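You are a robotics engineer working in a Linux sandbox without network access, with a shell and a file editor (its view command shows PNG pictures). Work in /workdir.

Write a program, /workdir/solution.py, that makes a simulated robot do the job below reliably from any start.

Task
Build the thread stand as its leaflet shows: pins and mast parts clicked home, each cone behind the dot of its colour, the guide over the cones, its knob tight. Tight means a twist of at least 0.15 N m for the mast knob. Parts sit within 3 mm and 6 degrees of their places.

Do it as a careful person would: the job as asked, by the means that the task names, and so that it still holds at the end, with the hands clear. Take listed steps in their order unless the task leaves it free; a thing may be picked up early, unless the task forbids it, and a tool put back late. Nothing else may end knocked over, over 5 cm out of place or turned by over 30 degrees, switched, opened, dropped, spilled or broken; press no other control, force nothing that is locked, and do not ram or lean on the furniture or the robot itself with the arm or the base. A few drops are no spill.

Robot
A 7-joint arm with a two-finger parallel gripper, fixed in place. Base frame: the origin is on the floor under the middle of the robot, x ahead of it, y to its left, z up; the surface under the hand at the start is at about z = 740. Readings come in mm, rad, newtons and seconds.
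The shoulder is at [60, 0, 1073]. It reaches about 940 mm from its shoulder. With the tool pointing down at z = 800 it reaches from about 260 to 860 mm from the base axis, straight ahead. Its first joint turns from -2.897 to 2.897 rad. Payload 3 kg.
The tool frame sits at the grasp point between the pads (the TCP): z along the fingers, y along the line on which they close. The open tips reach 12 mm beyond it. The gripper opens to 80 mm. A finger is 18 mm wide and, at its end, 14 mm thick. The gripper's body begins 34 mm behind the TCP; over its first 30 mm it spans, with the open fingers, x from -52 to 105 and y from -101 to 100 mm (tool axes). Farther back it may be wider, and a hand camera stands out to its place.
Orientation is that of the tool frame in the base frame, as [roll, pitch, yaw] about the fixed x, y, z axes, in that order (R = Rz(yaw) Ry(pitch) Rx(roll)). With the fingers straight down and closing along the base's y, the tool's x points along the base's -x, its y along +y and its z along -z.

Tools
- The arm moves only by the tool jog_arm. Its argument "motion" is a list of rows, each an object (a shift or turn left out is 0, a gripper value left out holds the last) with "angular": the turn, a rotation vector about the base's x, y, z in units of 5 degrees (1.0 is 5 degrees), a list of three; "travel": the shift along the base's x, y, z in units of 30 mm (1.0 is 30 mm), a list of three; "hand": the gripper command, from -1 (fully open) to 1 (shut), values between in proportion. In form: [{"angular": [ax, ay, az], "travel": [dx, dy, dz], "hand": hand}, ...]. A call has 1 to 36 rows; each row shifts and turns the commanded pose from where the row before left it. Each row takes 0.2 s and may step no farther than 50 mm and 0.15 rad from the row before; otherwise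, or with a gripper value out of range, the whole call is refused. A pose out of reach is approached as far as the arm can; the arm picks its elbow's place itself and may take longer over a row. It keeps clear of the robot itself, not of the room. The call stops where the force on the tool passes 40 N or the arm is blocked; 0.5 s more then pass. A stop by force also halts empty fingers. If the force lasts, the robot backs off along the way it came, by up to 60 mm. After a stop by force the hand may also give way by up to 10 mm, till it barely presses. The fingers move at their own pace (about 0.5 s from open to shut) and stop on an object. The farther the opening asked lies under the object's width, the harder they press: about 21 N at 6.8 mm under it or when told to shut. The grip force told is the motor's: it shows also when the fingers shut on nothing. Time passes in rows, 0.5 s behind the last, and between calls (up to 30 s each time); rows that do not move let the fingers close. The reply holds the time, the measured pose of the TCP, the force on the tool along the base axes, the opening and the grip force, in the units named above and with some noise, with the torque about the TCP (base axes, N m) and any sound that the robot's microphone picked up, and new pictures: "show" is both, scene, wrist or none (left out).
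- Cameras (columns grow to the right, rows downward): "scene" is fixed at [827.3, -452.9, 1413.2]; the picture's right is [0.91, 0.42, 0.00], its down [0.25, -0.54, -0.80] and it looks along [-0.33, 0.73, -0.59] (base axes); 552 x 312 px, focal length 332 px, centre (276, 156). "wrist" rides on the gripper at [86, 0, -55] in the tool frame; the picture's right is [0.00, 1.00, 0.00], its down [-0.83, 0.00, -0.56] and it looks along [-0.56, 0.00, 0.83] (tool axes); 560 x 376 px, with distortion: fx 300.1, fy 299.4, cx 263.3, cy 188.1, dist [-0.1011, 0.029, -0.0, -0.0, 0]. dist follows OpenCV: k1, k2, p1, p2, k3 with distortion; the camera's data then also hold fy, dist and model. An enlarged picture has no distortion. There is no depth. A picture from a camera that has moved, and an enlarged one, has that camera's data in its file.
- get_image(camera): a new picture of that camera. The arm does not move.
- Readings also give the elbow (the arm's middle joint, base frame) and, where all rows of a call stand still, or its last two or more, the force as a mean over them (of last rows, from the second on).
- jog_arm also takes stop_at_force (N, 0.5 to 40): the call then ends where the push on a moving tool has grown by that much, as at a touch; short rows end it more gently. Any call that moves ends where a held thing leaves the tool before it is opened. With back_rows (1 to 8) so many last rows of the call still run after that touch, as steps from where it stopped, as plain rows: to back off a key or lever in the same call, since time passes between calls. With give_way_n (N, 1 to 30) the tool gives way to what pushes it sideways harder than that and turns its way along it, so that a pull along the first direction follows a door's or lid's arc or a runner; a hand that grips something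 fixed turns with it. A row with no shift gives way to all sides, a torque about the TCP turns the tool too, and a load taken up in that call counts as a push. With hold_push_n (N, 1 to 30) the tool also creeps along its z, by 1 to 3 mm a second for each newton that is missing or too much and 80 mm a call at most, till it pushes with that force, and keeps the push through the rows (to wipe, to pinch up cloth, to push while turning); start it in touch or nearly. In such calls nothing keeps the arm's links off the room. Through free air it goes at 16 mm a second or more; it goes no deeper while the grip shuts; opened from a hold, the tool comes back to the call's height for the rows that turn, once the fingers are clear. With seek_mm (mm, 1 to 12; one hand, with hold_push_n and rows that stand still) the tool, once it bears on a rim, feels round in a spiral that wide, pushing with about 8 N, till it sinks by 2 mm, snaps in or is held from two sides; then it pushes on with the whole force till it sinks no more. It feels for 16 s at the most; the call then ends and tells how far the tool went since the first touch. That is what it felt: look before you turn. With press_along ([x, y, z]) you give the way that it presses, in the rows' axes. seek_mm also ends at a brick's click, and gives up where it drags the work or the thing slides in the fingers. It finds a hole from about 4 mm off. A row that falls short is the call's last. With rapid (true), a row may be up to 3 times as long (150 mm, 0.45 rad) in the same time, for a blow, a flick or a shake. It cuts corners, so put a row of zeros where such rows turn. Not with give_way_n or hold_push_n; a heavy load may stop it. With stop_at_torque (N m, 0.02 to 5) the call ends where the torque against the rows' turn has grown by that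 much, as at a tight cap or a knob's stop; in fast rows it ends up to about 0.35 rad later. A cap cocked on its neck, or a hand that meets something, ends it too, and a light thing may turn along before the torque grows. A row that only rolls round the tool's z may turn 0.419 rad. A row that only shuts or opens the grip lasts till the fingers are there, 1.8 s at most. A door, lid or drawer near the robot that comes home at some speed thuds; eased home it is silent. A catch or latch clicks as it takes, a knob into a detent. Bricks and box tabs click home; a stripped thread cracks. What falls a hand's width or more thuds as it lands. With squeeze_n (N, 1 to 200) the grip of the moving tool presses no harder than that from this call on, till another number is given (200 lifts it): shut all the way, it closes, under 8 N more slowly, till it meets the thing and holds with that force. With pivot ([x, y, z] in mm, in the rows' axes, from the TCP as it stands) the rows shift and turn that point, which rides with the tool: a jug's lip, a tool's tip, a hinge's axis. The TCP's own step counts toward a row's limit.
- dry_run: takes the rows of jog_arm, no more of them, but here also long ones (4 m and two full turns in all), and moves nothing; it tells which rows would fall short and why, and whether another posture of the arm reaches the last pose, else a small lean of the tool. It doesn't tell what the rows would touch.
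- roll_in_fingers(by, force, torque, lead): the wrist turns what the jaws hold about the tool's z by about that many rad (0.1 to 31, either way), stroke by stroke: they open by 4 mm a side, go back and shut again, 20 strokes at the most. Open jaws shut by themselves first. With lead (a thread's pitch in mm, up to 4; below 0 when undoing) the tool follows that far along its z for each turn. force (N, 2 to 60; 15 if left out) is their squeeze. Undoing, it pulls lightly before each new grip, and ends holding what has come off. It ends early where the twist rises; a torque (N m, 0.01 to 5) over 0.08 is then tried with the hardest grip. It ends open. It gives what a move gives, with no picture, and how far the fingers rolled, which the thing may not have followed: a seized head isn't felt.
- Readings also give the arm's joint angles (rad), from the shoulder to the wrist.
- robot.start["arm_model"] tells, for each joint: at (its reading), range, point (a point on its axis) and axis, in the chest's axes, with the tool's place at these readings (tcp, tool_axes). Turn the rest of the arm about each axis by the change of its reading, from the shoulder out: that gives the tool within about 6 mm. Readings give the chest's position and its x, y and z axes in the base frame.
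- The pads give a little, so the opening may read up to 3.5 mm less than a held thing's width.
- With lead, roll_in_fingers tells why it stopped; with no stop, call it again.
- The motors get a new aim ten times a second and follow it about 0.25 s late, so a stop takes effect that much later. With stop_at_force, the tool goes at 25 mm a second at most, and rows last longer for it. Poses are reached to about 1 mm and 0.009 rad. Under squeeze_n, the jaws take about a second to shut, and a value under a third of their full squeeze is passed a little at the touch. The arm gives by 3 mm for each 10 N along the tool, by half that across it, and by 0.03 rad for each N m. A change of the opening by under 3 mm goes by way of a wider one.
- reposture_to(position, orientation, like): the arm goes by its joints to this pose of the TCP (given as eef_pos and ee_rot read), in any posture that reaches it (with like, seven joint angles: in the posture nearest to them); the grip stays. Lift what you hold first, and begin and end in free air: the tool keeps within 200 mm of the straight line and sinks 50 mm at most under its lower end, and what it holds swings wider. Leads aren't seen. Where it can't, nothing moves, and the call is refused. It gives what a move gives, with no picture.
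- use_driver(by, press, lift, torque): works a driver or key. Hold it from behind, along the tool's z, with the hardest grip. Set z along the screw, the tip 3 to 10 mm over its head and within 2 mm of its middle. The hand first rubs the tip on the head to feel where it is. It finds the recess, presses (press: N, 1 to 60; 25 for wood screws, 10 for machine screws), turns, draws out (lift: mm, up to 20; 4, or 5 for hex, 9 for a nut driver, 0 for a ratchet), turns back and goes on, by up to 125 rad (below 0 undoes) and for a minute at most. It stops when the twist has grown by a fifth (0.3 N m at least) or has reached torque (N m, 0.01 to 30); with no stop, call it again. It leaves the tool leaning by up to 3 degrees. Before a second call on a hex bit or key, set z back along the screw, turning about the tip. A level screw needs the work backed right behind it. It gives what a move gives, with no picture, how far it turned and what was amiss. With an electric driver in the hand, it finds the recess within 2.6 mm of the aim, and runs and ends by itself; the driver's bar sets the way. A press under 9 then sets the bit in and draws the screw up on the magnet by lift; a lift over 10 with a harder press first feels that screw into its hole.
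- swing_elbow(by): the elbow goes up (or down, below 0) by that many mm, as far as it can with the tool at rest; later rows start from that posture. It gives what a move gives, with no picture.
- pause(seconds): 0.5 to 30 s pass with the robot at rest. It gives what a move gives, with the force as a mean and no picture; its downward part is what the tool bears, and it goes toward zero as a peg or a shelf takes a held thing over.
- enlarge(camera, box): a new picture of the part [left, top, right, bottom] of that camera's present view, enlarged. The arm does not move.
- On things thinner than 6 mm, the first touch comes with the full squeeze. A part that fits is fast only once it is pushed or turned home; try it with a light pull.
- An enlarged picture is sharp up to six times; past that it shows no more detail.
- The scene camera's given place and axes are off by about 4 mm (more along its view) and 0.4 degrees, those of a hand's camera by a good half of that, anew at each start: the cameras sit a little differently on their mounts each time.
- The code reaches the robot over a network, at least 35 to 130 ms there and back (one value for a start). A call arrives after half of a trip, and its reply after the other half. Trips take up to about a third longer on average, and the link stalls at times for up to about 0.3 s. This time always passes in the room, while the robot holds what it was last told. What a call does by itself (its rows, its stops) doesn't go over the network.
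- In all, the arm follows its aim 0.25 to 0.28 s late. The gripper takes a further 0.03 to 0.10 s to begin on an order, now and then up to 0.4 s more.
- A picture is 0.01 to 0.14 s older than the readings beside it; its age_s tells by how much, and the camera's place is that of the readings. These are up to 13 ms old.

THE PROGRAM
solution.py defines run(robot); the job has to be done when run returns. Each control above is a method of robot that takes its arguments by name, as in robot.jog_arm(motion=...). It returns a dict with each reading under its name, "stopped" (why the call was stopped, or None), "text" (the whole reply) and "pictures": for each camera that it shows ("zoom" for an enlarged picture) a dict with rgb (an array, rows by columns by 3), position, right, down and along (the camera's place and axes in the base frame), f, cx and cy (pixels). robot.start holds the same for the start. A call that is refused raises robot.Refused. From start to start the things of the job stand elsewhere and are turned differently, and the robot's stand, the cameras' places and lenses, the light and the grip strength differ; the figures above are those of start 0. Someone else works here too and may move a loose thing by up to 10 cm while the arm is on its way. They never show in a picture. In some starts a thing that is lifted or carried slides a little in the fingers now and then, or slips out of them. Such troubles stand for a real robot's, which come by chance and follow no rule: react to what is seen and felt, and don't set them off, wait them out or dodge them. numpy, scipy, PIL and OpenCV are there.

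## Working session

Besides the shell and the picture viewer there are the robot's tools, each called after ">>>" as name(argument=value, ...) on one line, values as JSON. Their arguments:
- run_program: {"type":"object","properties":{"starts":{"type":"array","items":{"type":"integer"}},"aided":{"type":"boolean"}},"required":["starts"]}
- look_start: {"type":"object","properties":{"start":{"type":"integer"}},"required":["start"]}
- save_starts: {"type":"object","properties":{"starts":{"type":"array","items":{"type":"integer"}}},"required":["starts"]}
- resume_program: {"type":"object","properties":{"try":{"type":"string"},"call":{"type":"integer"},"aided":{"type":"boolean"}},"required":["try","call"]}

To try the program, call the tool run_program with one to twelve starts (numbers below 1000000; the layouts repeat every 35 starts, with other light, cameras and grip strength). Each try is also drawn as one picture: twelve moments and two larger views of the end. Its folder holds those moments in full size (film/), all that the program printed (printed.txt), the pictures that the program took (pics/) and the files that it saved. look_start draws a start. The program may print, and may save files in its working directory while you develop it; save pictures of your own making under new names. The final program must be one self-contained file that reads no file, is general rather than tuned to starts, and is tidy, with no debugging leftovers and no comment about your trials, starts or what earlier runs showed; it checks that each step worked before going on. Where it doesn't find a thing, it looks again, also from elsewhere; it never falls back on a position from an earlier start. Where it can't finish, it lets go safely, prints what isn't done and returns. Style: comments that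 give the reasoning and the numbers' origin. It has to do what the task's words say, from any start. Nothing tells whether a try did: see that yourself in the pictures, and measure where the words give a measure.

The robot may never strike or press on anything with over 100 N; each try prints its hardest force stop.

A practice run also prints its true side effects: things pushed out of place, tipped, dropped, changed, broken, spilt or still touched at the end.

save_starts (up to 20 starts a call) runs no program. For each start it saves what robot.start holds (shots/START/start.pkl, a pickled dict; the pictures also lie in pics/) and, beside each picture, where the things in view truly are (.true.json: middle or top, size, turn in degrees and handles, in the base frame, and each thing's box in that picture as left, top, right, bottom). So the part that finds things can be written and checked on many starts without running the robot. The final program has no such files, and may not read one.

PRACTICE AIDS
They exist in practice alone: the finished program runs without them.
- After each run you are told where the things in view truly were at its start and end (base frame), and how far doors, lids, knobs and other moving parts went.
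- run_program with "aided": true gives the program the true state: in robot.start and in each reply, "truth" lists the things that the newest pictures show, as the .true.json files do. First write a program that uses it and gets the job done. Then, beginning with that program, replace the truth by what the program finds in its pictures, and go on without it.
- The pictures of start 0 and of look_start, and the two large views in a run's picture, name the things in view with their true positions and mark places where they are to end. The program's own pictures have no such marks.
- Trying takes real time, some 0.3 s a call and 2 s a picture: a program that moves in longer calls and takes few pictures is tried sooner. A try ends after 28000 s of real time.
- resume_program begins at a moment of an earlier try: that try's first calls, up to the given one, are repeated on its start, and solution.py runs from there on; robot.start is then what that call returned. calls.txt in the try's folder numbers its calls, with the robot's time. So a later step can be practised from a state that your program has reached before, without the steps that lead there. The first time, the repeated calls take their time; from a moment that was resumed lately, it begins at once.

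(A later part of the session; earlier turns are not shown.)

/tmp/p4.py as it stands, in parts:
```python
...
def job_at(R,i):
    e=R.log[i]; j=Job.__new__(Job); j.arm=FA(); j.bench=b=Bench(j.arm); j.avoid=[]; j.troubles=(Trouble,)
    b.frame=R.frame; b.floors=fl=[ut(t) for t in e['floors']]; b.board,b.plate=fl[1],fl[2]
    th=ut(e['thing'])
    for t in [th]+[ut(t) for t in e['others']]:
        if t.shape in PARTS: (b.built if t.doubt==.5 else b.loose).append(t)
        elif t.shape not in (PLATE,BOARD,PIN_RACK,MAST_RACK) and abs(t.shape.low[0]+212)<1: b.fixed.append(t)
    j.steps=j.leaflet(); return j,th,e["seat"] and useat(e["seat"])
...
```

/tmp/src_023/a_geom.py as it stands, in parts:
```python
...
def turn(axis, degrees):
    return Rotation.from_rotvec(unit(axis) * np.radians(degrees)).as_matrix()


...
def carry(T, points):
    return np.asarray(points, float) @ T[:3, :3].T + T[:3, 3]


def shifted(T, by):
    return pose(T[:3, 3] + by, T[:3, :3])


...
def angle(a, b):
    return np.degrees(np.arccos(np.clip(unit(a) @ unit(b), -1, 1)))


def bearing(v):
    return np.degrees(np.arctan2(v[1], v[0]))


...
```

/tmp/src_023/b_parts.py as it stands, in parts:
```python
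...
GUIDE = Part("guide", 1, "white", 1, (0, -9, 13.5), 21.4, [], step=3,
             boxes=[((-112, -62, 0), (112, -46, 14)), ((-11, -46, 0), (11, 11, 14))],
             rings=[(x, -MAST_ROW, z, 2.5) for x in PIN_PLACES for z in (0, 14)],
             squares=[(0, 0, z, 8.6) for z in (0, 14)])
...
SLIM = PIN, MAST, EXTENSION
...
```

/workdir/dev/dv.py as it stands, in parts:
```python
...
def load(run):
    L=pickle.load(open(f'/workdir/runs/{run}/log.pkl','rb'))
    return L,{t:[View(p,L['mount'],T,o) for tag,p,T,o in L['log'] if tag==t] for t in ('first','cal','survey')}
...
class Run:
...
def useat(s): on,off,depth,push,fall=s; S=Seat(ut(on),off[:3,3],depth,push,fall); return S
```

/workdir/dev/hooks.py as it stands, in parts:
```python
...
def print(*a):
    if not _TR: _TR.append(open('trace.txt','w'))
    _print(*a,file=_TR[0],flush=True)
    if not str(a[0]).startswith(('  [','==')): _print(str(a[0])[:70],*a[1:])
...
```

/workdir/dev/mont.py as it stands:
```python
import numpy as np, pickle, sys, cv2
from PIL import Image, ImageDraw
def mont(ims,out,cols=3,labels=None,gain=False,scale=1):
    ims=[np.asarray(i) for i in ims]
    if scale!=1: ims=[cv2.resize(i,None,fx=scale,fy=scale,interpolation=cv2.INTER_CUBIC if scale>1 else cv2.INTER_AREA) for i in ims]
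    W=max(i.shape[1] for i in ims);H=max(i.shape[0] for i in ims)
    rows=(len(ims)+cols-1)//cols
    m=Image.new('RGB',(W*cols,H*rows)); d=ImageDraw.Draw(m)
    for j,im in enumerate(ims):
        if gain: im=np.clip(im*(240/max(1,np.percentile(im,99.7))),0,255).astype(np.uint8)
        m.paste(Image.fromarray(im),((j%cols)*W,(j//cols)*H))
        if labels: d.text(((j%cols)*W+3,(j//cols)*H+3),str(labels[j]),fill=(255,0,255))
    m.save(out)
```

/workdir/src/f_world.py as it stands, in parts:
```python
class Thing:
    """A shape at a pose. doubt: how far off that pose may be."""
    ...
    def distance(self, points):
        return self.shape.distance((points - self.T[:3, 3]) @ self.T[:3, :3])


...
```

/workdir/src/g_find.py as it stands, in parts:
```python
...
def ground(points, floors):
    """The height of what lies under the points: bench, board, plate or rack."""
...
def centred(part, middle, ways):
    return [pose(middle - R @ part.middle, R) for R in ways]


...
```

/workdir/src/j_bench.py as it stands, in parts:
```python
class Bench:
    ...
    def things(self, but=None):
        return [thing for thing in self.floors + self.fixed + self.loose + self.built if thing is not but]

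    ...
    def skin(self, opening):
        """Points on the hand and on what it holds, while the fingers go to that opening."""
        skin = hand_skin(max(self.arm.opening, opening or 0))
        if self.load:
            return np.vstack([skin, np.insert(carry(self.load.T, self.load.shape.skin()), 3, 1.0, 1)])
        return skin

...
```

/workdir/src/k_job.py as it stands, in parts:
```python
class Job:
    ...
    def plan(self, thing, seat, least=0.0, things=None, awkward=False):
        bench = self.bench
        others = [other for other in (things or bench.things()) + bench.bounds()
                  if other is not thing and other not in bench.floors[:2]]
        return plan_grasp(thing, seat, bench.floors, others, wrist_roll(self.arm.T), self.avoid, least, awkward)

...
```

>>> run_program(starts=[0,11,14,4,15,16,17,18], aided=true)

```text
start 0: the program ran to its end; ended at 1233 s after 800 calls; force stops 0; side effects: none; picture: runs/024_start0/film.png
truly, at the start (base frame, mm): cone holder middle [754.0, 13.0, 757.0], turned 28.0 degrees; yellow thread cone middle [307.0, 530.0, 786.0], turned -45.0 degrees; spool cap middle [420.0, 671.0, 746.0], turned 133.0 degrees; cone holder middle [870.0, 333.0, 757.0], turned -165.0 degrees; green thread cone middle [303.0, 654.0, 786.0], turned -45.0 degrees; cone holder middle [854.0, 157.0, 762.0], turned 155.0 degrees; red thread cone middle [367.0, 590.0, 786.0], turned -45.0 degrees; spool cap middle [186.0, 521.0, 755.0], turned 130.0 degrees; cone holder middle [798.0, 97.0, 762.0], turned -91.0 degrees; blue thread cone middle [260.0, 582.0, 786.0], turned 168.0 degrees; thread guide middle [369.0, 244.0, 756.0], turned 143.0 degrees; spool pin middle [684.0, 292.0, 810.0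], turned -45.0 degrees; spool pin middle [719.0, 257.0, 810.0], turned -45.0 degrees; spool pin middle [754.0, 221.0, 810.0], turned -45.0 degrees; spool pin middle [790.0, 186.0, 810.0], turned -45.0 degrees; black mast middle [666.0, 218.0, 819.0], turned -45.0 degrees
truly, at the end (base frame, mm): cone holder middle [420.0, 450.0, 790.0], turned 107.0 degrees; yellow thread cone middle [419.0, 450.0, 814.0], turned -47.0 degrees; spool cap middle [560.0, 311.0, 858.0], turned 127.0 degrees; cone holder middle [560.0, 310.0, 790.0], turned -70.0 degrees; green thread cone middle [465.0, 404.0, 814.0], turned -51.0 degrees; spool cap middle [513.0, 356.0, 858.0], turned 147.0 degrees; cone holder middle [512.0, 357.0, 790.0], turned 35.0 degrees; red thread cone middle [513.0, 357.0, 814.0], turned -105.0 degrees; spool cap middle [420.0, 451.0, 858.0], turned 108.0 degrees; cone holder middle [466.0, 403.0, 790.0], turned -60.0 degrees; blue thread cone middle [560.0, 310.0, 814.0], turned 128.0 degrees; spool cap middle [466.0, 403.0, 858.0], turned -178.0 degrees; thread guide middle [509.0, 401.0, 970.0], turned -46.0 degrees; spool pin middle [419.0, 451.0, 816.0], turned -15.0 degrees; spool pin middle [466.0, 404.0, 817.0], turned -43.0 degrees; spool pin middle [513.0, 357.0, 817.0], turned -32.0 degrees
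cone: it is not where it was
The thread stand is built.

start 11: the program ran to its end; ended at 1247 s after 817 calls; force stops 0; side effects: none; picture: runs/024_start11/film.png
truly, at the start (base frame, mm): cone holder middle [669.0, -537.0, 757.0], turned -77.0 degrees; yellow thread cone middle [642.0, 158.0, 786.0], turned -90.0 degrees; spool cap middle [458.0, 220.0, 750.0], turned -13.0 degrees; cone holder middle [816.0, -345.0, 757.0], turned 164.0 degrees; green thread cone middle [727.0, 248.0, 786.0], turned -90.0 degrees; spool cap middle [456.0, 4.0, 746.0], turned -12.0 degrees; cone holder middle [523.0, -243.0, 766.0], turned -152.0 degrees; red thread cone middle [727.0, 158.0, 786.0], turned -90.0 degrees; spool cap middle [852.0, 356.0, 746.0], turned 158.0 degrees; cone holder middle [559.0, -492.0, 763.0], turned 157.0 degrees; blue thread cone middle [656.0, 267.0, 786.0], turned 158.0 degrees; spool cap middle [515.0, 270.0, 755.0], turned -134.0 degrees; thread guide middle [534.0, -77.0, 756.0], turned -90.0 degrees; spool pin middle [740.0, -277.0, 810.0], turned -90.0 degrees; spool pin middle [740.0, -327.0, 810.0], turned -90.0 degrees; spool pin middle [740.0, -377.0, 810.0], turned -90.0 degrees
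truly, at the end (base frame, mm): cone holder middle [665.0, -110.0, 790.0], turned -61.0 degrees; yellow thread cone middle [665.0, 21.0, 814.0], turned -144.0 degrees; spool cap middle [666.0, -44.0, 858.0], turned -49.0 degrees; cone holder middle [665.0, -176.0, 790.0], turned -170.0 degrees; green thread cone middle [666.0, -45.0, 814.0], turned -121.0 degrees; spool cap middle [666.0, 22.0, 858.0], turned 12.0 degrees; cone holder middle [665.0, 22.0, 790.0], turned -113.0 degrees; red thread cone middle [664.0, -111.0, 814.0], turned -97.0 degrees; spool cap middle [666.0, -177.0, 858.0], turned -19.0 degrees; cone holder middle [666.0, -44.0, 790.0], turned -177.0 degrees; blue thread cone middle [664.0, -176.0, 814.0], turned 120.0 degrees; spool cap middle [666.0, -110.0, 858.0], turned 159.0 degrees; thread guide middle [694.0, -77.0, 970.0], turned -91.0 degrees; spool pin middle [665.0, 22.0, 817.0], turned -50.0 degrees; spool pin middle [665.0, -44.0, 817.0], turned -76.0 degrees; spool pin middle [665.0, -110.0, 817.0], turned -75.0 degrees
pin: it has left the fingers
cone holder: the fingers missed it
guide: it doesn't go over the square
The thread stand is built.

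start 14: the program ran to its end; ended at 1343 s after 819 calls; force stops 0; side effects: none; picture: runs/024_start14/film.png
truly, at the start (base frame, mm): cone holder middle [655.0, 23.0, 762.0], turned -32.0 degrees; yellow thread cone middle [236.0, 530.0, 786.0], turned -45.0 degrees; spool cap middle [385.0, 574.0, 753.0], turned -77.0 degrees; cone holder middle [799.0, 369.0, 757.0], turned -156.0 degrees; green thread cone middle [233.0, 654.0, 786.0], turned -45.0 degrees; spool cap middle [177.0, 362.0, 755.0], turned -46.0 degrees; cone holder middle [528.0, 146.0, 766.0], turned -42.0 degrees; red thread cone middle [296.0, 590.0, 786.0], turned -45.0 degrees; spool cap middle [60.0, 559.0, 755.0], turned 5.0 degrees; cone holder middle [850.0, 132.0, 757.0], turned 69.0 degrees; blue thread cone middle [173.0, 606.0, 786.0], turned -42.0 degrees; spool cap middle [178.0, 498.0, 755.0], turned 118.0 degrees; thread guide middle [326.0, 288.0, 756.0], turned -45.0 degrees; spool pin middle [613.0, 292.0, 810.0], turned -45.0 degrees; spool pin middle [648.0, 257.0, 810.0], turned -45.0 degrees; spool pin middle [684.0, 221.0, 810.0], turned -45.0 degrees
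truly, at the end (base frame, mm): yellow thread cone middle [350.0, 451.0, 814.0], turned -128.0 degrees; cone holder middle [489.0, 310.0, 790.0], turned -45.0 degrees; green thread cone middle [397.0, 404.0, 814.0], turned -80.0 degrees; spool cap middle [177.0, 362.0, 755.0], turned -46.0 degrees; cone holder middle [349.0, 451.0, 790.0], turned 13.0 degrees; red thread cone middle [234.0, 557.0, 767.0], turned -73.0 degrees; spool cap middle [60.0, 559.0, 755.0], turned 5.0 degrees; cone holder middle [442.0, 357.0, 790.0], turned 122.0 degrees; blue thread cone middle [173.0, 606.0, 786.0], turned -42.0 degrees; spool cap middle [178.0, 498.0, 755.0], turned 118.0 degrees; thread guide middle [326.0, 288.0, 756.0], turned -45.0 degrees; spool pin middle [489.0, 311.0, 817.0], turned 176.0 degrees; black mast middle [595.0, 218.0, 819.0], turned -45.0 degrees; mast extension middle [645.0, 168.0, 806.0], turned -45.0 degrees; mast knob middle [233.0, 396.0, 757.0], turned -72.0 degrees; thread stand base middle [427.0, 389.0, 761.0], turned -45.0 degrees
pin: stopped in row 8: the held thing left the tool; the commanded pos
pin: it can't be taken where it is
cone holder: stopped in row 5: the held thing left the tool; the comma
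cone: stopped in row 5: the held thing left the tool; the commanded po
cone: stopped in row 7: the held thing left the tool; the commanded po
cone: none is found that can be taken
cone: it had to be drawn out of its corner
cone: it is not where it was
cone: it had to be drawn out of its corner
cone: it is not where it was
cone: it had to be drawn out of its corner
cone: it is not where it was
cone: none is found that can be taken
cone: none is found that can be taken
cone: it had to be drawn out of its corner
cone: it is not where it was
cone: it had to be drawn out of its corner
Not done: the cone could not be seated. Still to be fitted: cone, cone

start 4: the program ran to its end; ended at 1483 s after 800 calls; force stops 0; side effects: none; picture: runs/024_start4/film.png
truly, at the start (base frame, mm): cone holder middle [897.0, -9.0, 757.0], turned -132.0 degrees; yellow thread cone middle [307.0, 389.0, 786.0], turned -45.0 degrees; spool cap middle [374.0, 551.0, 746.0], turned 145.0 degrees; cone holder middle [884.0, 201.0, 757.0], turned 129.0 degrees; green thread cone middle [303.0, 513.0, 786.0], turned -45.0 degrees; spool cap middle [500.0, 394.0, 751.0], turned 169.0 degrees; cone holder middle [596.0, -160.0, 763.0], turned 36.0 degrees; red thread cone middle [384.0, 439.0, 786.0], turned 156.0 degrees; spool cap middle [197.0, 361.0, 755.0], turned -62.0 degrees; cone holder middle [754.0, -30.0, 766.0], turned -41.0 degrees; blue thread cone middle [243.0, 453.0, 786.0], turned -45.0 degrees; thread guide middle [397.0, 147.0, 756.0], turned -45.0 degrees; spool pin middle [684.0, 151.0, 810.0], turned -45.0 degrees; spool pin middle [719.0, 115.0, 810.0], turned -45.0 degrees; spool pin middle [754.0, 80.0, 810.0], turned -45.0 degrees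; spool pin middle [790.0, 45.0, 810.0], turned -45.0 degrees
truly, at the end (base frame, mm): cone holder middle [513.0, 216.0, 790.0], turned 120.0 degrees; yellow thread cone middle [418.0, 309.0, 814.0], turned -58.0 degrees; spool cap middle [560.0, 169.0, 858.0], turned 108.0 degrees; cone holder middle [560.0, 169.0, 790.0], turned -116.0 degrees; green thread cone middle [466.0, 263.0, 814.0], turned -79.0 degrees; spool cap middle [419.0, 309.0, 858.0], turned -117.0 degrees; cone holder middle [419.0, 309.0, 790.0], turned 98.0 degrees; red thread cone middle [512.0, 216.0, 814.0], turned 129.0 degrees; spool cap middle [513.0, 216.0, 858.0], turned -121.0 degrees; cone holder middle [466.0, 263.0, 790.0], turned -2.0 degrees; blue thread cone middle [560.0, 170.0, 814.0], turned -100.0 degrees; spool cap middle [466.0, 263.0, 858.0], turned -84.0 degrees; thread guide middle [509.0, 260.0, 970.0], turned -47.0 degrees; spool pin middle [419.0, 309.0, 816.0], turned 24.0 degrees; spool pin middle [466.0, 262.0, 816.0], turned -16.0 degrees; spool pin middle [513.0, 216.0, 816.0], turned -29.0 degrees
cone: it is not where it was
The thread stand is built.

start 15: the program ran to its end; ended at 1226 s after 845 calls; force stops 0; side effects: none; picture: runs/024_start15/film.png
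truly, at the start (base frame, mm): cone holder middle [736.0, 91.0, 766.0], turned 22.0 degrees; yellow thread cone middle [413.0, 495.0, 786.0], turned -45.0 degrees; spool cap middle [271.0, 592.0, 753.0], turned 12.0 degrees; cone holder middle [743.0, -78.0, 764.0], turned 4.0 degrees; green thread cone middle [409.0, 619.0, 786.0], turned -45.0 degrees; spool cap middle [291.0, 410.0, 755.0], turned 172.0 degrees; cone holder middle [688.0, 4.0, 766.0], turned -139.0 degrees; red thread cone middle [462.0, 541.0, 786.0], turned 143.0 degrees; spool cap middle [387.0, 270.0, 752.0], turned -158.0 degrees; cone holder middle [851.0, 53.0, 766.0], turned 67.0 degrees; blue thread cone middle [352.0, 533.0, 786.0], turned 123.0 degrees; spool cap middle [184.0, 504.0, 754.0], turned 46.0 degrees; thread guide middle [503.0, 253.0, 756.0], turned -45.0 degrees; spool pin middle [790.0, 257.0, 810.0], turned -45.0 degrees; spool pin middle [825.0, 221.0, 810.0], turned -45.0 degrees; spool pin middle [861.0, 186.0, 810.0], turned -45.0 degrees
truly, at the end (base frame, mm): cone holder middle [572.0, 368.0, 790.0], turned 57.0 degrees; yellow thread cone middle [524.0, 416.0, 814.0], turned -58.0 degrees; spool cap middle [666.0, 276.0, 858.0], turned -39.0 degrees; cone holder middle [619.0, 322.0, 790.0], turned 34.0 degrees; green thread cone middle [573.0, 368.0, 814.0], turned -53.0 degrees; spool cap middle [572.0, 368.0, 858.0], turned 148.0 degrees; cone holder middle [525.0, 415.0, 790.0], turned -99.0 degrees; red thread cone middle [618.0, 323.0, 814.0], turned 108.0 degrees; spool cap middle [526.0, 415.0, 858.0], turned 178.0 degrees; cone holder middle [665.0, 276.0, 790.0], turned 89.0 degrees; blue thread cone middle [665.0, 276.0, 814.0], turned 81.0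 degrees; spool cap middle [619.0, 323.0, 858.0], turned 19.0 degrees; thread guide middle [615.0, 366.0, 970.0], turned -46.0 degrees; spool pin middle [526.0, 415.0, 817.0], turned 30.0 degrees; spool pin middle [572.0, 368.0, 817.0], turned 120.0 degrees; spool pin middle [619.0, 322.0, 817.0], turned -36.0 degrees
pin: it stands on the rim
cone: stopped in row 11: the held thing left the tool; the commanded p
cone: it sits askew in the fingers
The thread stand is built.

start 16: the program ran to its end; ended at 791 s after 425 calls; force stops 0; side effects: none; picture: runs/024_start16/film.png
truly, at the start (base frame, mm): cone holder middle [464.0, -618.0, 766.0], turned 78.0 degrees; yellow thread cone middle [492.0, 8.0, 786.0], turned -90.0 degrees; spool cap middle [498.0, 249.0, 746.0], turned -122.0 degrees; cone holder middle [741.0, -497.0, 757.0], turned 121.0 degrees; green thread cone middle [577.0, 98.0, 786.0], turned -90.0 degrees; spool cap middle [635.0, -249.0, 751.0], turned -169.0 degrees; cone holder middle [328.0, -429.0, 766.0], turned -65.0 degrees; red thread cone middle [585.0, -9.0, 786.0], turned -64.0 degrees; spool cap middle [308.0, -201.0, 751.0], turned -6.0 degrees; cone holder middle [544.0, -699.0, 757.0], turned 20.0 degrees; blue thread cone middle [504.0, 115.0, 786.0], turned -162.0 degrees; spool cap middle [315.0, -261.0, 752.0], turned 162.0 degrees; thread guide middle [384.0, -227.0, 756.0], turned -90.0 degrees; spool pin middle [590.0, -427.0, 810.0], turned -90.0 degrees; spool pin middle [590.0, -477.0, 810.0], turned -90.0 degrees; spool pin middle [590.0, -527.0, 810.0], turned -90.0 degrees
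truly, at the end (base frame, mm): cone holder middle [464.0, -618.0, 766.0], turned 78.0 degrees; yellow thread cone middle [492.0, 8.0, 786.0], turned -90.0 degrees; spool cap middle [498.0, 249.0, 746.0], turned -122.0 degrees; cone holder middle [741.0, -497.0, 757.0], turned 121.0 degrees; green thread cone middle [577.0, 98.0, 786.0], turned -90.0 degrees; spool cap middle [392.0, -528.0, 755.0], turned 169.0 degrees; cone holder middle [328.0, -429.0, 766.0], turned -65.0 degrees; red thread cone middle [585.0, -9.0, 786.0], turned -64.0 degrees; spool cap middle [308.0, -201.0, 751.0], turned -6.0 degrees; cone holder middle [544.0, -699.0, 757.0], turned 20.0 degrees; blue thread cone middle [504.0, 115.0, 786.0], turned -162.0 degrees; spool cap middle [315.0, -261.0, 752.0], turned 162.0 degrees; thread guide middle [384.0, -227.0, 756.0], turned -90.0 degrees; spool pin middle [515.0, -128.0, 817.0], turned -29.0 degrees; spool pin middle [515.0, -194.0, 816.0], turned -71.0 degrees; spool pin middle [515.0, -261.0, 816.0], turned -82.0 degrees
pin: stopped in row 7: the held thing left the tool; the commanded pos
pin: none is found that can be taken
pin: none is found that can be taken
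pin: none is found that can be taken
pin: none is found that can be taken
pin: none is found that can be taken
pin: none is found that can be taken
pin: none is found that can be taken
pin: none is found that can be taken
pin: none is found that can be taken
pin: none is found that can be taken
pin: none is found that can be taken
pin: none is found that can be taken
pin: it is not where it was
Not done: the pin could not be seated. Still to be fitted: pin, cone h

start 17: the program ran to its end; ended at 1230 s after 899 calls; force stops 0; side effects: none; picture: runs/024_start17/film.png
truly, at the start (base frame, mm): cone holder middle [701.0, -7.0, 766.0], turned 94.0 degrees; yellow thread cone middle [377.0, 530.0, 786.0], turned -45.0 degrees; spool cap middle [189.0, 583.0, 753.0], turned 70.0 degrees; cone holder middle [677.0, 195.0, 766.0], turned 107.0 degrees; green thread cone middle [381.0, 670.0, 786.0], turned -96.0 degrees; spool cap middle [625.0, 475.0, 753.0], turned 23.0 degrees; cone holder middle [735.0, 93.0, 766.0], turned -35.0 degrees; red thread cone middle [438.0, 591.0, 786.0], turned -45.0 degrees; spool cap middle [369.0, 382.0, 755.0], turned -119.0 degrees; cone holder middle [948.0, 89.0, 757.0], turned 2.0 degrees; blue thread cone middle [298.0, 623.0, 786.0], turned 78.0 degrees; spool cap middle [149.0, 530.0, 755.0], turned -71.0 degrees; thread guide middle [461.0, 244.0, 756.0], turned 167.0 degrees; spool pin middle [754.0, 292.0, 810.0], turned -45.0 degrees; spool pin middle [790.0, 257.0, 810.0], turned -45.0 degrees; spool pin middle [825.0, 221.0, 810.0], turned -45.0 degrees
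truly, at the end (base frame, mm): cone holder middle [490.0, 451.0, 790.0], turned 137.0 degrees; yellow thread cone middle [489.0, 450.0, 814.0], turned -61.0 degrees; spool cap middle [629.0, 311.0, 858.0], turned 19.0 degrees; cone holder middle [537.0, 404.0, 790.0], turned 122.0 degrees; green thread cone middle [537.0, 404.0, 814.0], turned -168.0 degrees; spool cap middle [490.0, 451.0, 858.0], turned 114.0 degrees; cone holder middle [583.0, 358.0, 790.0], turned -15.0 degrees; red thread cone middle [582.0, 356.0, 814.0], turned -63.0 degrees; spool cap middle [536.0, 405.0, 858.0], turned -129.0 degrees; cone holder middle [630.0, 310.0, 790.0], turned -62.0 degrees; blue thread cone middle [631.0, 311.0, 814.0], turned 39.0 degrees; spool cap middle [583.0, 358.0, 858.0], turned -110.0 degrees; thread guide middle [579.0, 402.0, 970.0], turned -48.0 degrees; black mast middle [598.0, 419.0, 821.0], turned -45.0 degrees; mast extension middle [598.0, 419.0, 925.0], turned -47.0 degrees; mast knob middle [598.0, 419.0, 986.0], turned -83.0 degrees
cone holder: it has left the fingers
black mast: it stands on the rim
The thread stand is built.

start 18: the program ran to its end; ended at 1204 s after 783 calls; force stops 0; side effects: none; picture: runs/024_start18/film.png
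truly, at the start (base frame, mm): cone holder middle [391.0, -394.0, 766.0], turned 140.0 degrees; yellow thread cone middle [542.0, 108.0, 786.0], turned -90.0 degrees; spool cap middle [465.0, 269.0, 755.0], turned 177.0 degrees; cone holder middle [606.0, -535.0, 764.0], turned -154.0 degrees; green thread cone middle [627.0, 198.0, 786.0], turned -90.0 degrees; spool cap middle [475.0, 169.0, 755.0], turned 73.0 degrees; cone holder middle [422.0, -519.0, 766.0], turned -40.0 degrees; red thread cone middle [623.0, 99.0, 786.0], turned 56.0 degrees; spool cap middle [363.0, -53.0, 751.0], turned 51.0 degrees; cone holder middle [726.0, -491.0, 757.0], turned 36.0 degrees; blue thread cone middle [542.0, 198.0, 786.0], turned -90.0 degrees; spool cap middle [349.0, 202.0, 746.0], turned -6.0 degrees; thread guide middle [435.0, -127.0, 756.0], turned -90.0 degrees; spool pin middle [640.0, -327.0, 810.0], turned -90.0 degrees; spool pin middle [640.0, -377.0, 810.0], turned -90.0 degrees; spool pin middle [640.0, -427.0, 810.0], turned -90.0 degrees
truly, at the end (base frame, mm): cone holder middle [566.0, -28.0, 790.0], turned -176.0 degrees; yellow thread cone middle [566.0, -28.0, 814.0], turned -112.0 degrees; spool cap middle [566.0, -227.0, 858.0], turned 126.0 degrees; cone holder middle [565.0, -160.0, 790.0], turned 117.0 degrees; green thread cone middle [566.0, -95.0, 814.0], turned -84.0 degrees; spool cap middle [566.0, -160.0, 858.0], turned 27.0 degrees; cone holder middle [565.0, -94.0, 790.0], turned -24.0 degrees; red thread cone middle [566.0, -159.0, 814.0], turned 22.0 degrees; spool cap middle [566.0, -28.0, 858.0], turned 35.0 degrees; cone holder middle [566.0, -226.0, 790.0], turned -93.0 degrees; blue thread cone middle [565.0, -225.0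, 814.0], turned -146.0 degrees; spool cap middle [565.0, -95.0, 858.0], turned -66.0 degrees; thread guide middle [594.0, -126.0, 970.0], turned -93.0 degrees; spool pin middle [565.0, -28.0, 817.0], turned -20.0 degrees; spool pin middle [565.0, -94.0, 816.0], turned -71.0 degrees; spool pin middle [565.0, -160.0, 817.0], turned -75.0 degrees
cone: stopped in row 4: the held thing left the tool; the commanded po
cone: it is not where it was
The thread stand is built.
```

```bash
cd /workdir; grep -vE "target|discover [0-4] " runs/024_start14/trace.txt | awk '/== 10/{p=1} p' | cut -c1-150 | head -90
```

```text
== 10 cone 2 cpu 195
  [523 798s] plan 186 cone 0  PIN roll 106 tilt 0 side 0 pitch 0 open 51 0.8s
  [526 802s] locate 187 CONE 1 q0.78 [-233.8   61.2  -22.2] d [ 0.2  0.3 -0. ] tilt 0.0 TRUE [-0.9 -1.4 -0.4] 0 -45.0 y-115
  [526 802s] plan 188 cone 0.0  PIN roll 44 tilt 0 side -0 pitch 0 open 51 0.9s
  [529 806s] locate 189 CONE 1 q0.76 [-234.3   60.9  -22.2] d [-0.6  0.1 -0. ] tilt 0.0 TRUE [-0.3 -1.5 -0.4] 0 -45.0 y-47
  [529 806s] locate 190 CONE 2 q0.76 [-233.9   61.   -20.6] d [ 0.4 -0.2  1.6] tilt 0.9 TRUE [-0.8 -0.7 -2. ] 0 -45.0 y-83
  [529 806s] plan 191 cone 0.0  PIN roll 51 tilt 1 side -0 pitch 0 open 51 0.8s
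  [537 817s] ! jog_arm stopped in row 5: the held thing left the tool; the commanded pose is now the measured one  at [296.2 589.4 838.2] F [-0.5  0.5
cone: stopped in row 5: the held thing left the tool; the commanded pose is now the measured one
  [549 840s] discover 192 cone True 1/1 [(-234, 59, 15, 0)] [56, 56, 30, 30] 12s
  [549 840s] plan 193 cone 0  PIN roll -73 tilt 0 side 0 pitch 0 open 51 0.6s
  [552 856s] locate 194 CONE 1 q0.78 [-234.6   59.2  -22.2] d [-0.   0.4 -0. ] tilt 0.0 TRUE [-0.9 -0.5 -0.4] 0 -47.0 y-95
  [552 856s] plan 195 cone 0.0  PIN roll 46 tilt 0 side -0 pitch 0 open 51 0.8s
  [555 860s] locate 196 CONE 1 q0.76 [-235.1   59.   -22.2] d [-0.4  0.2 -0. ] tilt 0.0 TRUE [-0.4 -0.7 -0.4] 0 -47.0 y-62
  [555 860s] locate 197 CONE 2 q0.81 [-234.8   59.1  -21. ] d [ 0.3 -0.2  1.2] tilt 0.7 TRUE [-0.8 -0.1 -1.6] 0 -47.0 y-80
  [555 860s] plan 198 cone 0.0  PIN roll 43 tilt 1 side -0 pitch 0 open 51 0.6s
  [573 880s] held 199 q73/79 foot [-0.7 -0.2 48.1] d [-0.1 -0.2  0.1] turn 0.2 w36.9 TRUE [0.5 0.7 1. ] 0 -47.0 y-68
  [574 880s] ! jog_arm stopped in row 7: the held thing left the tool; the commanded pose is now the measured one  at [307.5 572.1 957.9] F [ 4.6 -1.2
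cone: stopped in row 7: the held thing left the tool; the commanded pose is now the measured one
  [586 903s] discover 200 cone True 1/1 [(-264, -2, -3, 94)] [69, 37, 25, 22] 17s
  [586 903s] plan 201 cone 0  PIN NONE 0.1s
  [586 903s] plan 202 cone 0  None NONE 0.1s
  [586 903s] plan 203 cone 0 AWK None NONE 0.2s
  [586 903s] plan 204 cone -3  PIN NONE 0.1s
  [586 903s] plan 205 cone -3  None NONE 0.1s
  [586 903s] plan 206 cone -3 AWK None NONE 0.2s
  [589 920s] locate 207 CONE 1 q0.68 [-247.1   31.6    0.5] d [-0.2 -0.   0.4] tilt 96.0 TRUE [-1.1 -0.3  0.3] 96 -74.0 y-162
  [592 925s] locate 208 CONE 1 q0.70 [-247.6   31.5    0.5] d [-0.4  0.3 -0. ] tilt 96.0 TRUE [-0.6 -0.7  0.3] 96 -74.0 y-162
  [592 925s] locate 209 CONE 2 q0.75 [-247.4   31.3    0.9] d [-0.1 -0.3  0.5] tilt 95.4 TRUE [-0.6 -0.4 -0.5] 96 -74.0 y-162
  [592 925s] plan 210 cone 0  PIN NONE 0.1s
  [592 925s] plan 211 cone 0  None NONE 0.1s
  [592 925s] plan 212 cone 0 AWK None NONE 0.2s
  [592 925s] plan 213 cone -3  PIN NONE 0.1s
  [592 925s] plan 214 cone -3  None NONE 0.1s
  [592 925s] plan 215 cone -3 AWK None NONE 0.2s
  [595 928s] locate 216 CONE 1 q0.70 [-247.6   31.9    0.5] d [ 0.3  0.5 -0.5] tilt 96.0 TRUE [-0.9 -0.9  0.3] 96 -74.0 y-162
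  [598 933s] locate 217 CONE 1 q0.75 [-247.8   31.3    0.9] d [-0.6 -0.3  0.4] tilt 94.8 TRUE [-0.3 -0.7 -0.8] 96 -74.0 y-162
  [598 933s] locate 218 CONE 2 q0.67 [-247.5   31.8    0.5] d [ 0.5  0.1 -0.4] tilt 96.0 TRUE [-0.9 -0.7  0.3] 96 -74.0 y-162
  [598 933s] plan 219 cone 4  None NONE 0.1s
  [598 933s] plan 220 cone 4  None NONE 0.1s
  [598 933s] plan 221 cone 4  None NONE 0.0s
  [598 933s] plan 222 cone 4  None NONE 0.1s
  [598 933s] plan 223 cone 4  None NONE 0.1s
  [598 933s] plan 224 cone 4  None NONE 0.1s
  [598 933s] plan 225 cone 4  None NONE 0.1s
  [598 933s] plan 226 cone 4  None NONE 0.1s
  [598 933s] plan 227 cone 4  None NONE 0.1s
  [598 933s] plan 228 cone 4  None NONE 0.1s
  [598 933s] plan 229 cone 4  None NONE 0.1s
  [598 933s] plan 230 cone 4  None NONE 0.1s
  [598 933s] plan 231 cone 4  None NONE 0.1s
  [598 933s] plan 232 cone 4  None NONE 0.0s
  [598 933s] plan 233 cone 4  None NONE 0.0s
  [598 933s] plan 234 cone 4  None NONE 0.0s
  [598 933s] plan 235 cone 4  None NONE 0.1s
  [598 933s] plan 236 cone 4  None NONE 0.1s
  [598 933s] plan 237 cone 4  None NONE 0.1s
  [598 933s] plan 238 cone 4  None NONE 0.1s
  [598 933s] plan 239 cone 4  None NONE 0.1s
  [598 933s] plan 240 cone 4  None NONE 0.1s
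  [598 933s] plan 241 cone 4  None NONE 0.1s
  [598 933s] plan 242 cone 4  None NONE 0.0s
  [598 933s] plan 243 cone 4  None NONE 0.0s
  [598 933s] plan 244 cone 4  None NONE 0.0s
  [598 933s] plan 245 cone 4  None NONE 0.1s
  [598 933s] plan 246 cone 4  None NONE 0.1s
  [598 933s] plan 247 cone 4  None NONE 0.1s
  [598 933s] plan 248 cone 4  None NONE 0.1s
  [598 933s] plan 249 cone 4  None NONE 0.1s
  [598 933s] plan 250 cone 4  None NONE 0.1s
  [598 933s] plan 251 cone 4  None NONE 0.1s
  [598 933s] plan 252 cone 4  None NONE 0.0s
  [598 933s] plan 253 cone 4  None NONE 0.0s
  [598 933s] plan 254 cone 4  None NONE 0.0s
  [598 933s] plan 255 cone 4  None NONE 0.1s
  [598 933s] plan 256 cone 4  None NONE 0.1s
  [598 933s] plan 257 cone 4  None NONE 0.1s
  [598 933s] plan 258 cone 4  None NONE 0.1s
  [598 933s] plan 259 cone 4  None NONE 0.1s
  [598 933s] plan 260 cone 4  None NONE 0.1s
  [598 933s] plan 261 cone 4  None NONE 0.0s
  [598 933s] plan 262 cone 4  None NONE 0.0s
  [598 933s] plan 263 cone 4  None NONE 0.0s
  [598 933s] plan 264 cone 4  None NONE 0.1s
  [598 933s] plan 265 cone 4  None NONE 0.1s
  [598 933s] plan 266 cone 4  None NONE 0.1s
  [598 933s] plan 267 cone 4  None NONE 0.1s
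  [598 933s] plan 268 cone 4  None NONE 0.0s
  [598 933s] plan 269 cone 4  None NONE 0.0s
  [598 933s] plan 270 cone 4  None NONE 0.1s
```

```bash
cd /workdir; grep -vE "target|discover [0-4] " runs/024_start16/trace.txt | awk '/== 3/{p=1} p' | cut -c1-170 | head -30
```

```text
== 3 pin None cpu 77
  [168 236s] plan 54 pin 0  PLATE roll 137 tilt 0 side -0 pitch 0 open 23 0.2s
  [171 245s] locate 55 PIN 1 q0.80 [352.5  79.4 -30.7] d [ 0.8 -0.1 -0. ] tilt 0.0
  [171 245s] plan 56 pin 0.0  PLATE roll 33 tilt 0 side 0 pitch 0 open 23 0.2s
  [174 247s] locate 57 PIN 1 q0.80 [352.5  79.4 -30.7] d [-0.  0. -0.] tilt 0.0
  [174 247s] locate 58 PIN 2 q0.82 [352.5  79.4 -30.7] d [ 0. -0. -0.] tilt 0.0
  [174 247s] plan 59 pin 0.0  PLATE roll 31 tilt 0 side 0 pitch 0 open 23 0.2s
  [182 256s] held 60 q86/86 foot [ -0.5  -0.1 102.6] d [0.1 0.3 0.3] turn 0.1 w8.3
  [183 256s] ! jog_arm stopped in row 7: the held thing left the tool; the commanded pose is now the measured one  at [ 565.3 -488.5  934.8] F [2.5 0.1 2.6] w 0.1 
pin: stopped in row 7: the held thing left the tool; the commanded pose is now the measured one
  [195 273s] discover 61 pin True 1/1 [(311, 72, -5, 90)] [70, 56, 55, 54] 56s
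  [198 306s] locate 62 PIN 1 q0.66 [245.9  79.6  -5.6] d [ 0.3  3.7 -0.2] tilt 90.0
  [201 311s] locate 63 PIN 1 q0.96 [240.1  80.9  -5.4] d [1.4 5.8 0.2] tilt 81.4
  [201 311s] locate 64 PIN 2 q0.67 [236.2  81.   -6.4] d [ 0.1  3.9 -1. ] tilt 90.7
  [201 311s] locate 65 PIN 2 q0.73 [356.6  68.3  -8. ] d [ -12.9 -116.5   -2.5] tilt 89.3
  [201 311s] plan 66 pin 0  None NONE 0.8s
  [201 311s] plan 67 pin -3  None NONE 0.5s
  [204 314s] locate 68 PIN 1 q0.96 [354.3  65.1   9.6] d [-3.1  2.3 17.7] tilt 98.1
  [207 319s] locate 69 PIN 1 q0.80 [356.3  67.7  -6.5] d [  2.6  -2.  -16.2] tilt 88.6
  [207 319s] locate 70 PIN 2 q0.75 [356.6  68.5  -8.7] d [ 0.8 -0.3 -2.1] tilt 89.1
  [207 319s] locate 71 PIN 2 q0.75 [356.6  68.4  -8.3] d [-0.1 -0.1  0.4] tilt 89.6
  [207 319s] plan 72 pin 0  None NONE 0.4s
  [207 319s] plan 73 pin -3  None NONE 0.4s
  [210 323s] locate 74 PIN 1 q0.78 [356.4  67.2  -5.7] d [-1.2  0.3  2.6] tilt 90.0
  [213 328s] locate 75 PIN 1 q1.02 [356.2  67.7  -5.7] d [ 0.6  0.2 -0. ] tilt 90.0
  [213 328s] locate 76 PIN 2 q0.95 [356.3  67.4  -6.3] d [-0.3 -0.1 -0.6] tilt 90.0
  [213 328s] locate 77 PIN 2 q0.93 [356.3  67.5  -6.3] d [ 0. -0.  0.] tilt 90.0
  [213 328s] plan 78 pin 4  None NONE 0.6s
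  [213 328s] plan 79 pin 4  None NONE 0.6s
  [213 328s] plan 80 pin 4  None NONE 0.9s
```

View /workdir/runs/024_start14/film.png

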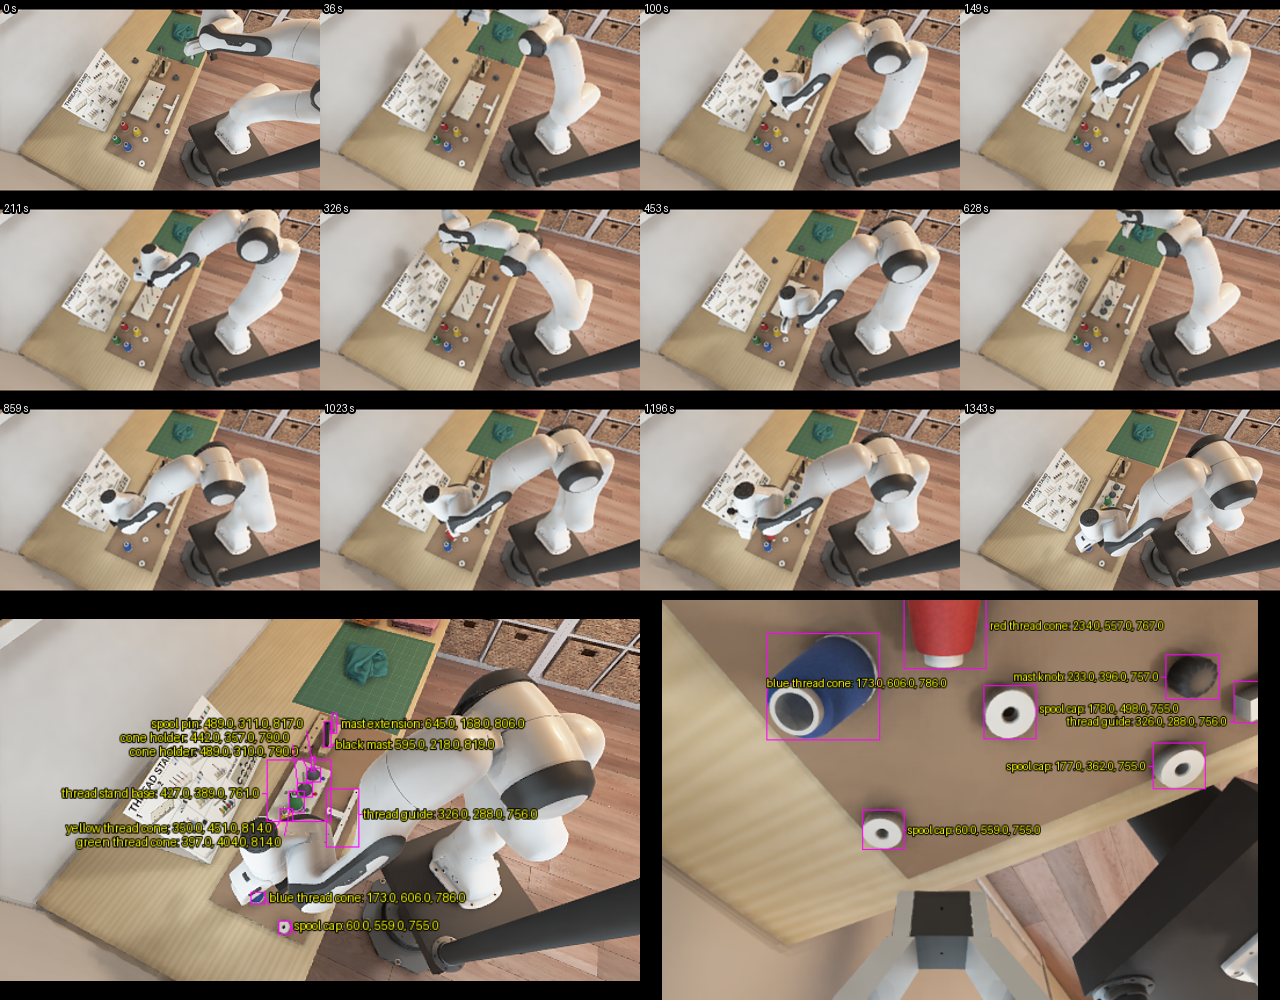

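```bash
cd /workdir; for f in runs/0{1[0-8],24}_start*/trace.txt; do grep -A6 -E "^[a-z ]+: (it has left|stopped in row [0-9]+: the held)" $f | grep -E "^[a-z]|discover" | cut -c1-110 | sed -E "s/stopped in row [0-9]+: the held.*/carry/; s/^ +\[[0-9]+ [0-9]+s\] discover [0-9]+//" | tr '\n' ' ' | sed "s|^|$(dirname $f | cut -c6-) |"; echo; done | grep -v '^$' | cut -c1-420
```

```text
013_start5 cone: carry  cone False 1/1 [(-232, -25, 15, 0)] [73, 29, 24, 0] 1s cone: carry  cone False 1/1 [(-229, -23, 15, 0)] [72, 33, 18, 0] 1s 
014_start5 pin: carry  pin False 1/1 [(349, 74, 35, 0)] [70, 49, 43, 24] 2s cone: carry  cone False 1/1 [(-236, -17, 12, 0)] [68, 31, 0, 0] 1s 
015_start10 cap: it has left the fingers  cap False 1/1 [(-416, -49, -28, 0)] [76, 38, 0, 0] 3s 
015_start4 cone: carry  cone False 1/1 [(-327, -25, 12, 0)] [86, 19, 19, 0] 4s 
015_start9 cone holder: carry  cone holder False 1/1 [(248, -91, -5, 0)] [68, 17, 14, 14] 3s 
018_start14 cap: carry  cap False 1/1 [(-286, -97, -17, 0)] [64, 23, 17, 17] 3s 
018_start4 pin: carry  pin False 0/1 [] [38, 24, 20, 20] 1s  pin True 1/1 [(48, -145, -21, 90)] [69, 66, 41, 37] 182s 
024_start11 pin: it has left the fingers  pin True 1/1 [(301, 72, 35, 0)] [65, 57, 39, 39] 34s 
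024_start14 pin: carry  pin True 1/1 [(247, 229, -26, 90)] [56, 30, 29, 24] 51s cone holder: carry  cone holder True 1/1 [(423, -88, -9, 10)] [54, 54, 27, 24] 13s cone: carry  cone True 1/1 [(-234, 59, 15, 0)] [56, 56, 30, 30] 12s cone: carry  cone True 1/1 [(-264, -2, -3, 94)] [69, 37, 25, 22] 17s 
024_start15 cone: carry  cone True 1/1 [(-235, 42, 11, 0)] [79, 79, 35, 35] 17s 
024_start16 pin: carry  pin True 1/1 [(311, 72, -5, 90)] [70, 56, 55, 54] 56s 
024_start17 cone holder: it has left the fingers  cone holder True 1/1 [(202, -146, -5, 0)] [64, 64, 23, 20] 20s 
024_start18 cone: carry  cone True 1/1 [(-236, -26, 17, 0)] [62, 62, 31, 31] 27s 
```

```bash
cd /workdir; sed -n 20,80p dev/dv.py | cut -c1-220; cat /tmp/p1.py
```

```text
    return L,{t:[View(p,L['mount'],T,o) for tag,p,T,o in L['log'] if tag==t] for t in ('first','cal','survey')}
STARTS=(2,4,5,7,9,10,11,13,15,16,17,19)
def truth(s):
    out={}
    for f in glob.glob(f'/workdir/shots/{s%35}/pics/*.true.json'):
        for t in json.load(open(f))['things']: out[(t['name'],tuple(t['centre']))]=t
    return list(out.values())
def prep(s,run='011'):
    L,V=load(f'{run}_start{s}'); P=L['plate']
    extra=[v for v in V['survey']+V['first'] if v.shows(v.project(carry(P,PLATE.creases[:,:3]))).mean()>.8]
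    m,P=calibrate(V['cal']+extra,P)
    views=V['survey']+V['first']
    white=colours(carry(P,lattice(np.arange(-120,121,20),[25],[0])),views)
    for v in views+V['cal']: v.remount(m); v.white=white
    return P,views,V['cal']
def ut(t):
    n,T,d,h=t; th=Thing(globals()[n] if isinstance(n,str) else Shape(boxes=[n],edged=False),T,d); th.hue=h; return th
class Run:
    def __init__(s,name):
        s.__dict__.update(pickle.load(open(glob.glob(f'/workdir/runs/{name}/log.pkl')[0],'rb')))
    def view(s,d):
        p,c=s.pics[d['pic']]; p=dict(p); p['rgb']=cv2.imdecode(p['rgb'],1)
        v=View(p,np.zeros(6)); v.eye,v.axes,v.white=d['eye'],d['axes'],d['white']; v.clear=cv2.imdecode(c,0); v.screen=[ut(t) for t in d['screen']]
        return v
    def views(s,i): return [s.view(d) for d in s.log[i]['views']]
    def ims(s,i,up=1):
        e=s.log[i]; sh=globals()[e['shape']]
        if e['k']=='discover': return [draw(v,[(sh,t[1]) for t in e['found']],up) for v in s.views(i)]
        T=e['T'] if e['T'] is not None else e['T0']
        if e['k']=='held': T=e['tool']@T
        return [draw(v,[(sh,T)],up) for v in s.views(i)]
def show(name,idx,cols=3,scale=1):
    R=Run(name); ims=[];lab=[]
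    for i in idx:
        x=R.ims(i); ims+=x; lab+=['%d %s %s'%(i,R.log[i]['k'],'NONE' if R.log[i].get('T',0) is None else '')]*len(x)
    mont(ims,'/workdir/pics/a.png',cols,lab,scale=scale)
def useat(s): on,off,depth,push,fall=s; S=Seat(ut(on),off[:3,3],depth,push,fall); return S
exec(open('/workdir/dev/dv.py').read())
import collections
def why(R,i):
    e=R.log[i]; thing=ut(e['thing']); floors=[ut(t) for t in e['floors']]; others=[ut(t) for t in e['others']]
    seat=e['seat'] and useat(e['seat']); part=thing.shape; C=collections.Counter()
    opts=list(grasps(thing,floors,False))
    for g in opts:
        T=g.T; way=[T]+[backed(T,b) for b in (15,35,55)]+[shifted(T,Z*u) for u in (20,40)]
        if not all(reachable(U,5) for U in way): C['reach']+=1; continue
        skin=hand_skin(round(part.width+8))
        if room(T,skin,[Thing(part,thing.T)])<0: C['self']+=1; continue
        if room(T,skin,floors)<0: C['floor']+=1; continue
        r=np.min([rooms(U,skin,others) for U in way],0)
        if r.min()<0: C['hit '+getattr(others[r.argmin()].shape,'name','block')]+=1; continue
        if seat and not plan_release(Thing(part,np.linalg.inv(T)@thing.T),seat,floors+others,0): C['release %d'%(g.way[1]//20*20)]+=1; continue
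        C['ok %d'%(g.way[1]//20*20)]+=1
    print(i,part.name,carry(np.linalg.inv(R.frame),thing.middle).round(),'tilt %.0f yaw %.0f'%(angle(thing.T[:3,2],Z),bearing(R.frame[:3,:3].T@thing.T[:3,2])),'seat' if seat else '',len(opts),dict(C))
if __name__=='__main__':
  for s in (1,2,3,5):
    R=Run('022_start%d'%s); seen=[]; print('start',s)
    for i,e in enumerate(R.log):
        if e['k']=='plan' and e['thing'][1][2,2]<.7 and e['seat'] and e['seat'][3]:
            t=ut(e['thing'])
            if all(math.dist(t.middle,p)>12 for p in seen) and len(seen)<7: seen.append(t.middle); why(R,i)
```

```bash
cd /workdir; export OMP_NUM_THREADS=1; cat > /tmp/mc.py <<'EOF'
exec(open('/tmp/p4.py').read().split('def one')[0])
import collections
def cases(run,per):
    R=Run(run); rng=np.random.default_rng(int(run.split('start')[1])); seen=set(); out=[]
    for i,e in enumerate(R.log):
        if e['k']=='plan' and e['seat'] and e['seat'][0][0]!='BOARD' and e['seat'][0][0]!='HOLDER' and e['r'] is not None and e['thing'][1][2,2]>.9:
            seat=useat(e['seat']); key=(e['thing'][0],)+tuple(np.round(seat.T[:3,3]/8))
            if key in seen: continue
            seen.add(key); j,th,seat=job_at(R,i); part=th.shape; n=0
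            for _ in range(200):
                if n>=per*(2 if part.count==1 and part in SLIM else 1): break
                s=0 if rng.random()<.6 else rng.random()
                mid=th.middle+s*(seat.T[:3,3]-th.middle)+rng.normal(0,60 if part in SLIM else 35,3)
                tilt=rng.choice(part.lies[:1]*3+part.lies[1:]+([] if part in SLIM else [0]*2))
                A=turn(Z,rng.uniform(0,360))@turn(X,tilt); T=centred(part,mid,[A])[0]; hull=carry(T,part.hull)
                g=ground((hull+mid)/2,j.bench.floors)
                if np.ptp(g)>0: continue
                T=shifted(T,Z*(g[0]-hull[:,2].min())); t=Thing(part,T,2.0); t.hue=th.hue
                pts=carry(T,np.vstack([part.hull,part.skin(6)]))+Z*.5
                if min(o.distance(pts).min() for o in j.bench.things(but=th))<0: continue
                if carry(np.linalg.inv(R.frame),t.middle)[1]<-205: continue
                out.append((run,i,T)); n+=1
    return out
_R={}
def setup(c):
    run,i,T=c
    if run not in _R: _R[run]=Run(run)
    R=_R[run]; j,th,seat=job_at(R,i); th.T=T; th.doubt=2.0
    return R,j,th,seat
def desc(R,th):
    p=carry(np.linalg.inv(R.frame),th.middle).round().astype(int).tolist()
    return '%s %s tilt %.0f yaw %.0f'%(th.shape.name,p,angle(th.T[:3,2],Z),bearing(R.frame[:3,:3].T@th.T[:3,2]))
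from multiprocessing import Pool
if __name__=='__main__' and len(sys.argv)>1 and sys.argv[1]=='make':
    C=sum((cases('024_start%d'%s,2) for s in (0,4,11,15,17,18)),[]); pickle.dump(C,open('/tmp/mc.pkl','wb')); print(len(C))
EOF
cat > /tmp/mc1.py <<'EOF'
exec(open('/tmp/mc.py').read())
def one(c):
    R,j,th,seat=setup(c); t=time.time()
    g=j.plan(th,None,-3) or (th.shape not in SLIM and th.shape is not GUIDE and j.plan(th,None,-3,awkward=True))
    why=''
    if not g:
        fl=j.bench.floors
        if not j.plan(th,None,-3,fl): why='floors/reach'
        elif not j.plan(th,None,-3,fl+j.bench.fixed): why='leaflet'
        elif not j.plan(th,None,-3,fl+j.bench.fixed+j.bench.built): why='built'
        elif not j.plan(th,None,-3,fl+j.bench.fixed+j.bench.built+[x for x in j.bench.loose if x.shape in SLIM]): why='slim'
        else: why='loose'
    return th.shape.name,round(angle(th.T[:3,2],Z)),why,desc(R,th),c[:2]
C=pickle.load(open('/tmp/mc.pkl','rb'))
with Pool(2) as p: res=p.map(one,C,8)
T=collections.defaultdict(collections.Counter)
for n,t,w,d,c in res: T[n,t][w or 'ok']+=1
for k in sorted(T): print(k,dict(T[k]))
pickle.dump(res,open('/tmp/mc1.pkl','wb'))
EOF
time python3 /tmp/mc.py make; time python3 /tmp/mc1.py
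```

```text
260
('black mast', 90) {'ok': 19, 'floors/reach': 5}
('cap', 0) {'ok': 13, 'built': 1}
('cap', 90) {'floors/reach': 12, 'leaflet': 1, 'ok': 16, 'built': 1}
('cone', 0) {'ok': 11}
('cone', 96) {'floors/reach': 7, 'loose': 6, 'ok': 9, 'built': 1, 'leaflet': 1}
('cone', 180) {'floors/reach': 13}
('cone holder', 0) {'ok': 12, 'built': 2}
('cone holder', 112) {'floors/reach': 19, 'built': 2, 'ok': 2, 'slim': 1}
('cone holder', 180) {'floors/reach': 10}
('guide', 0) {'ok': 9, 'built': 3}
('knob', 0) {'ok': 5}
('knob', 90) {'floors/reach': 1, 'ok': 3, 'built': 1}
('knob', 180) {'floors/reach': 2}
('mast extension', 90) {'ok': 18, 'leaflet': 1, 'floors/reach': 5}
('pin', 90) {'slim': 5, 'floors/reach': 16, 'ok': 24, 'leaflet': 1, 'built': 2}
real	0m1.811s
user	0m1.335s
sys	0m0.195s

real	3m30.395s
user	4m54.992s
sys	0m0.401s
```

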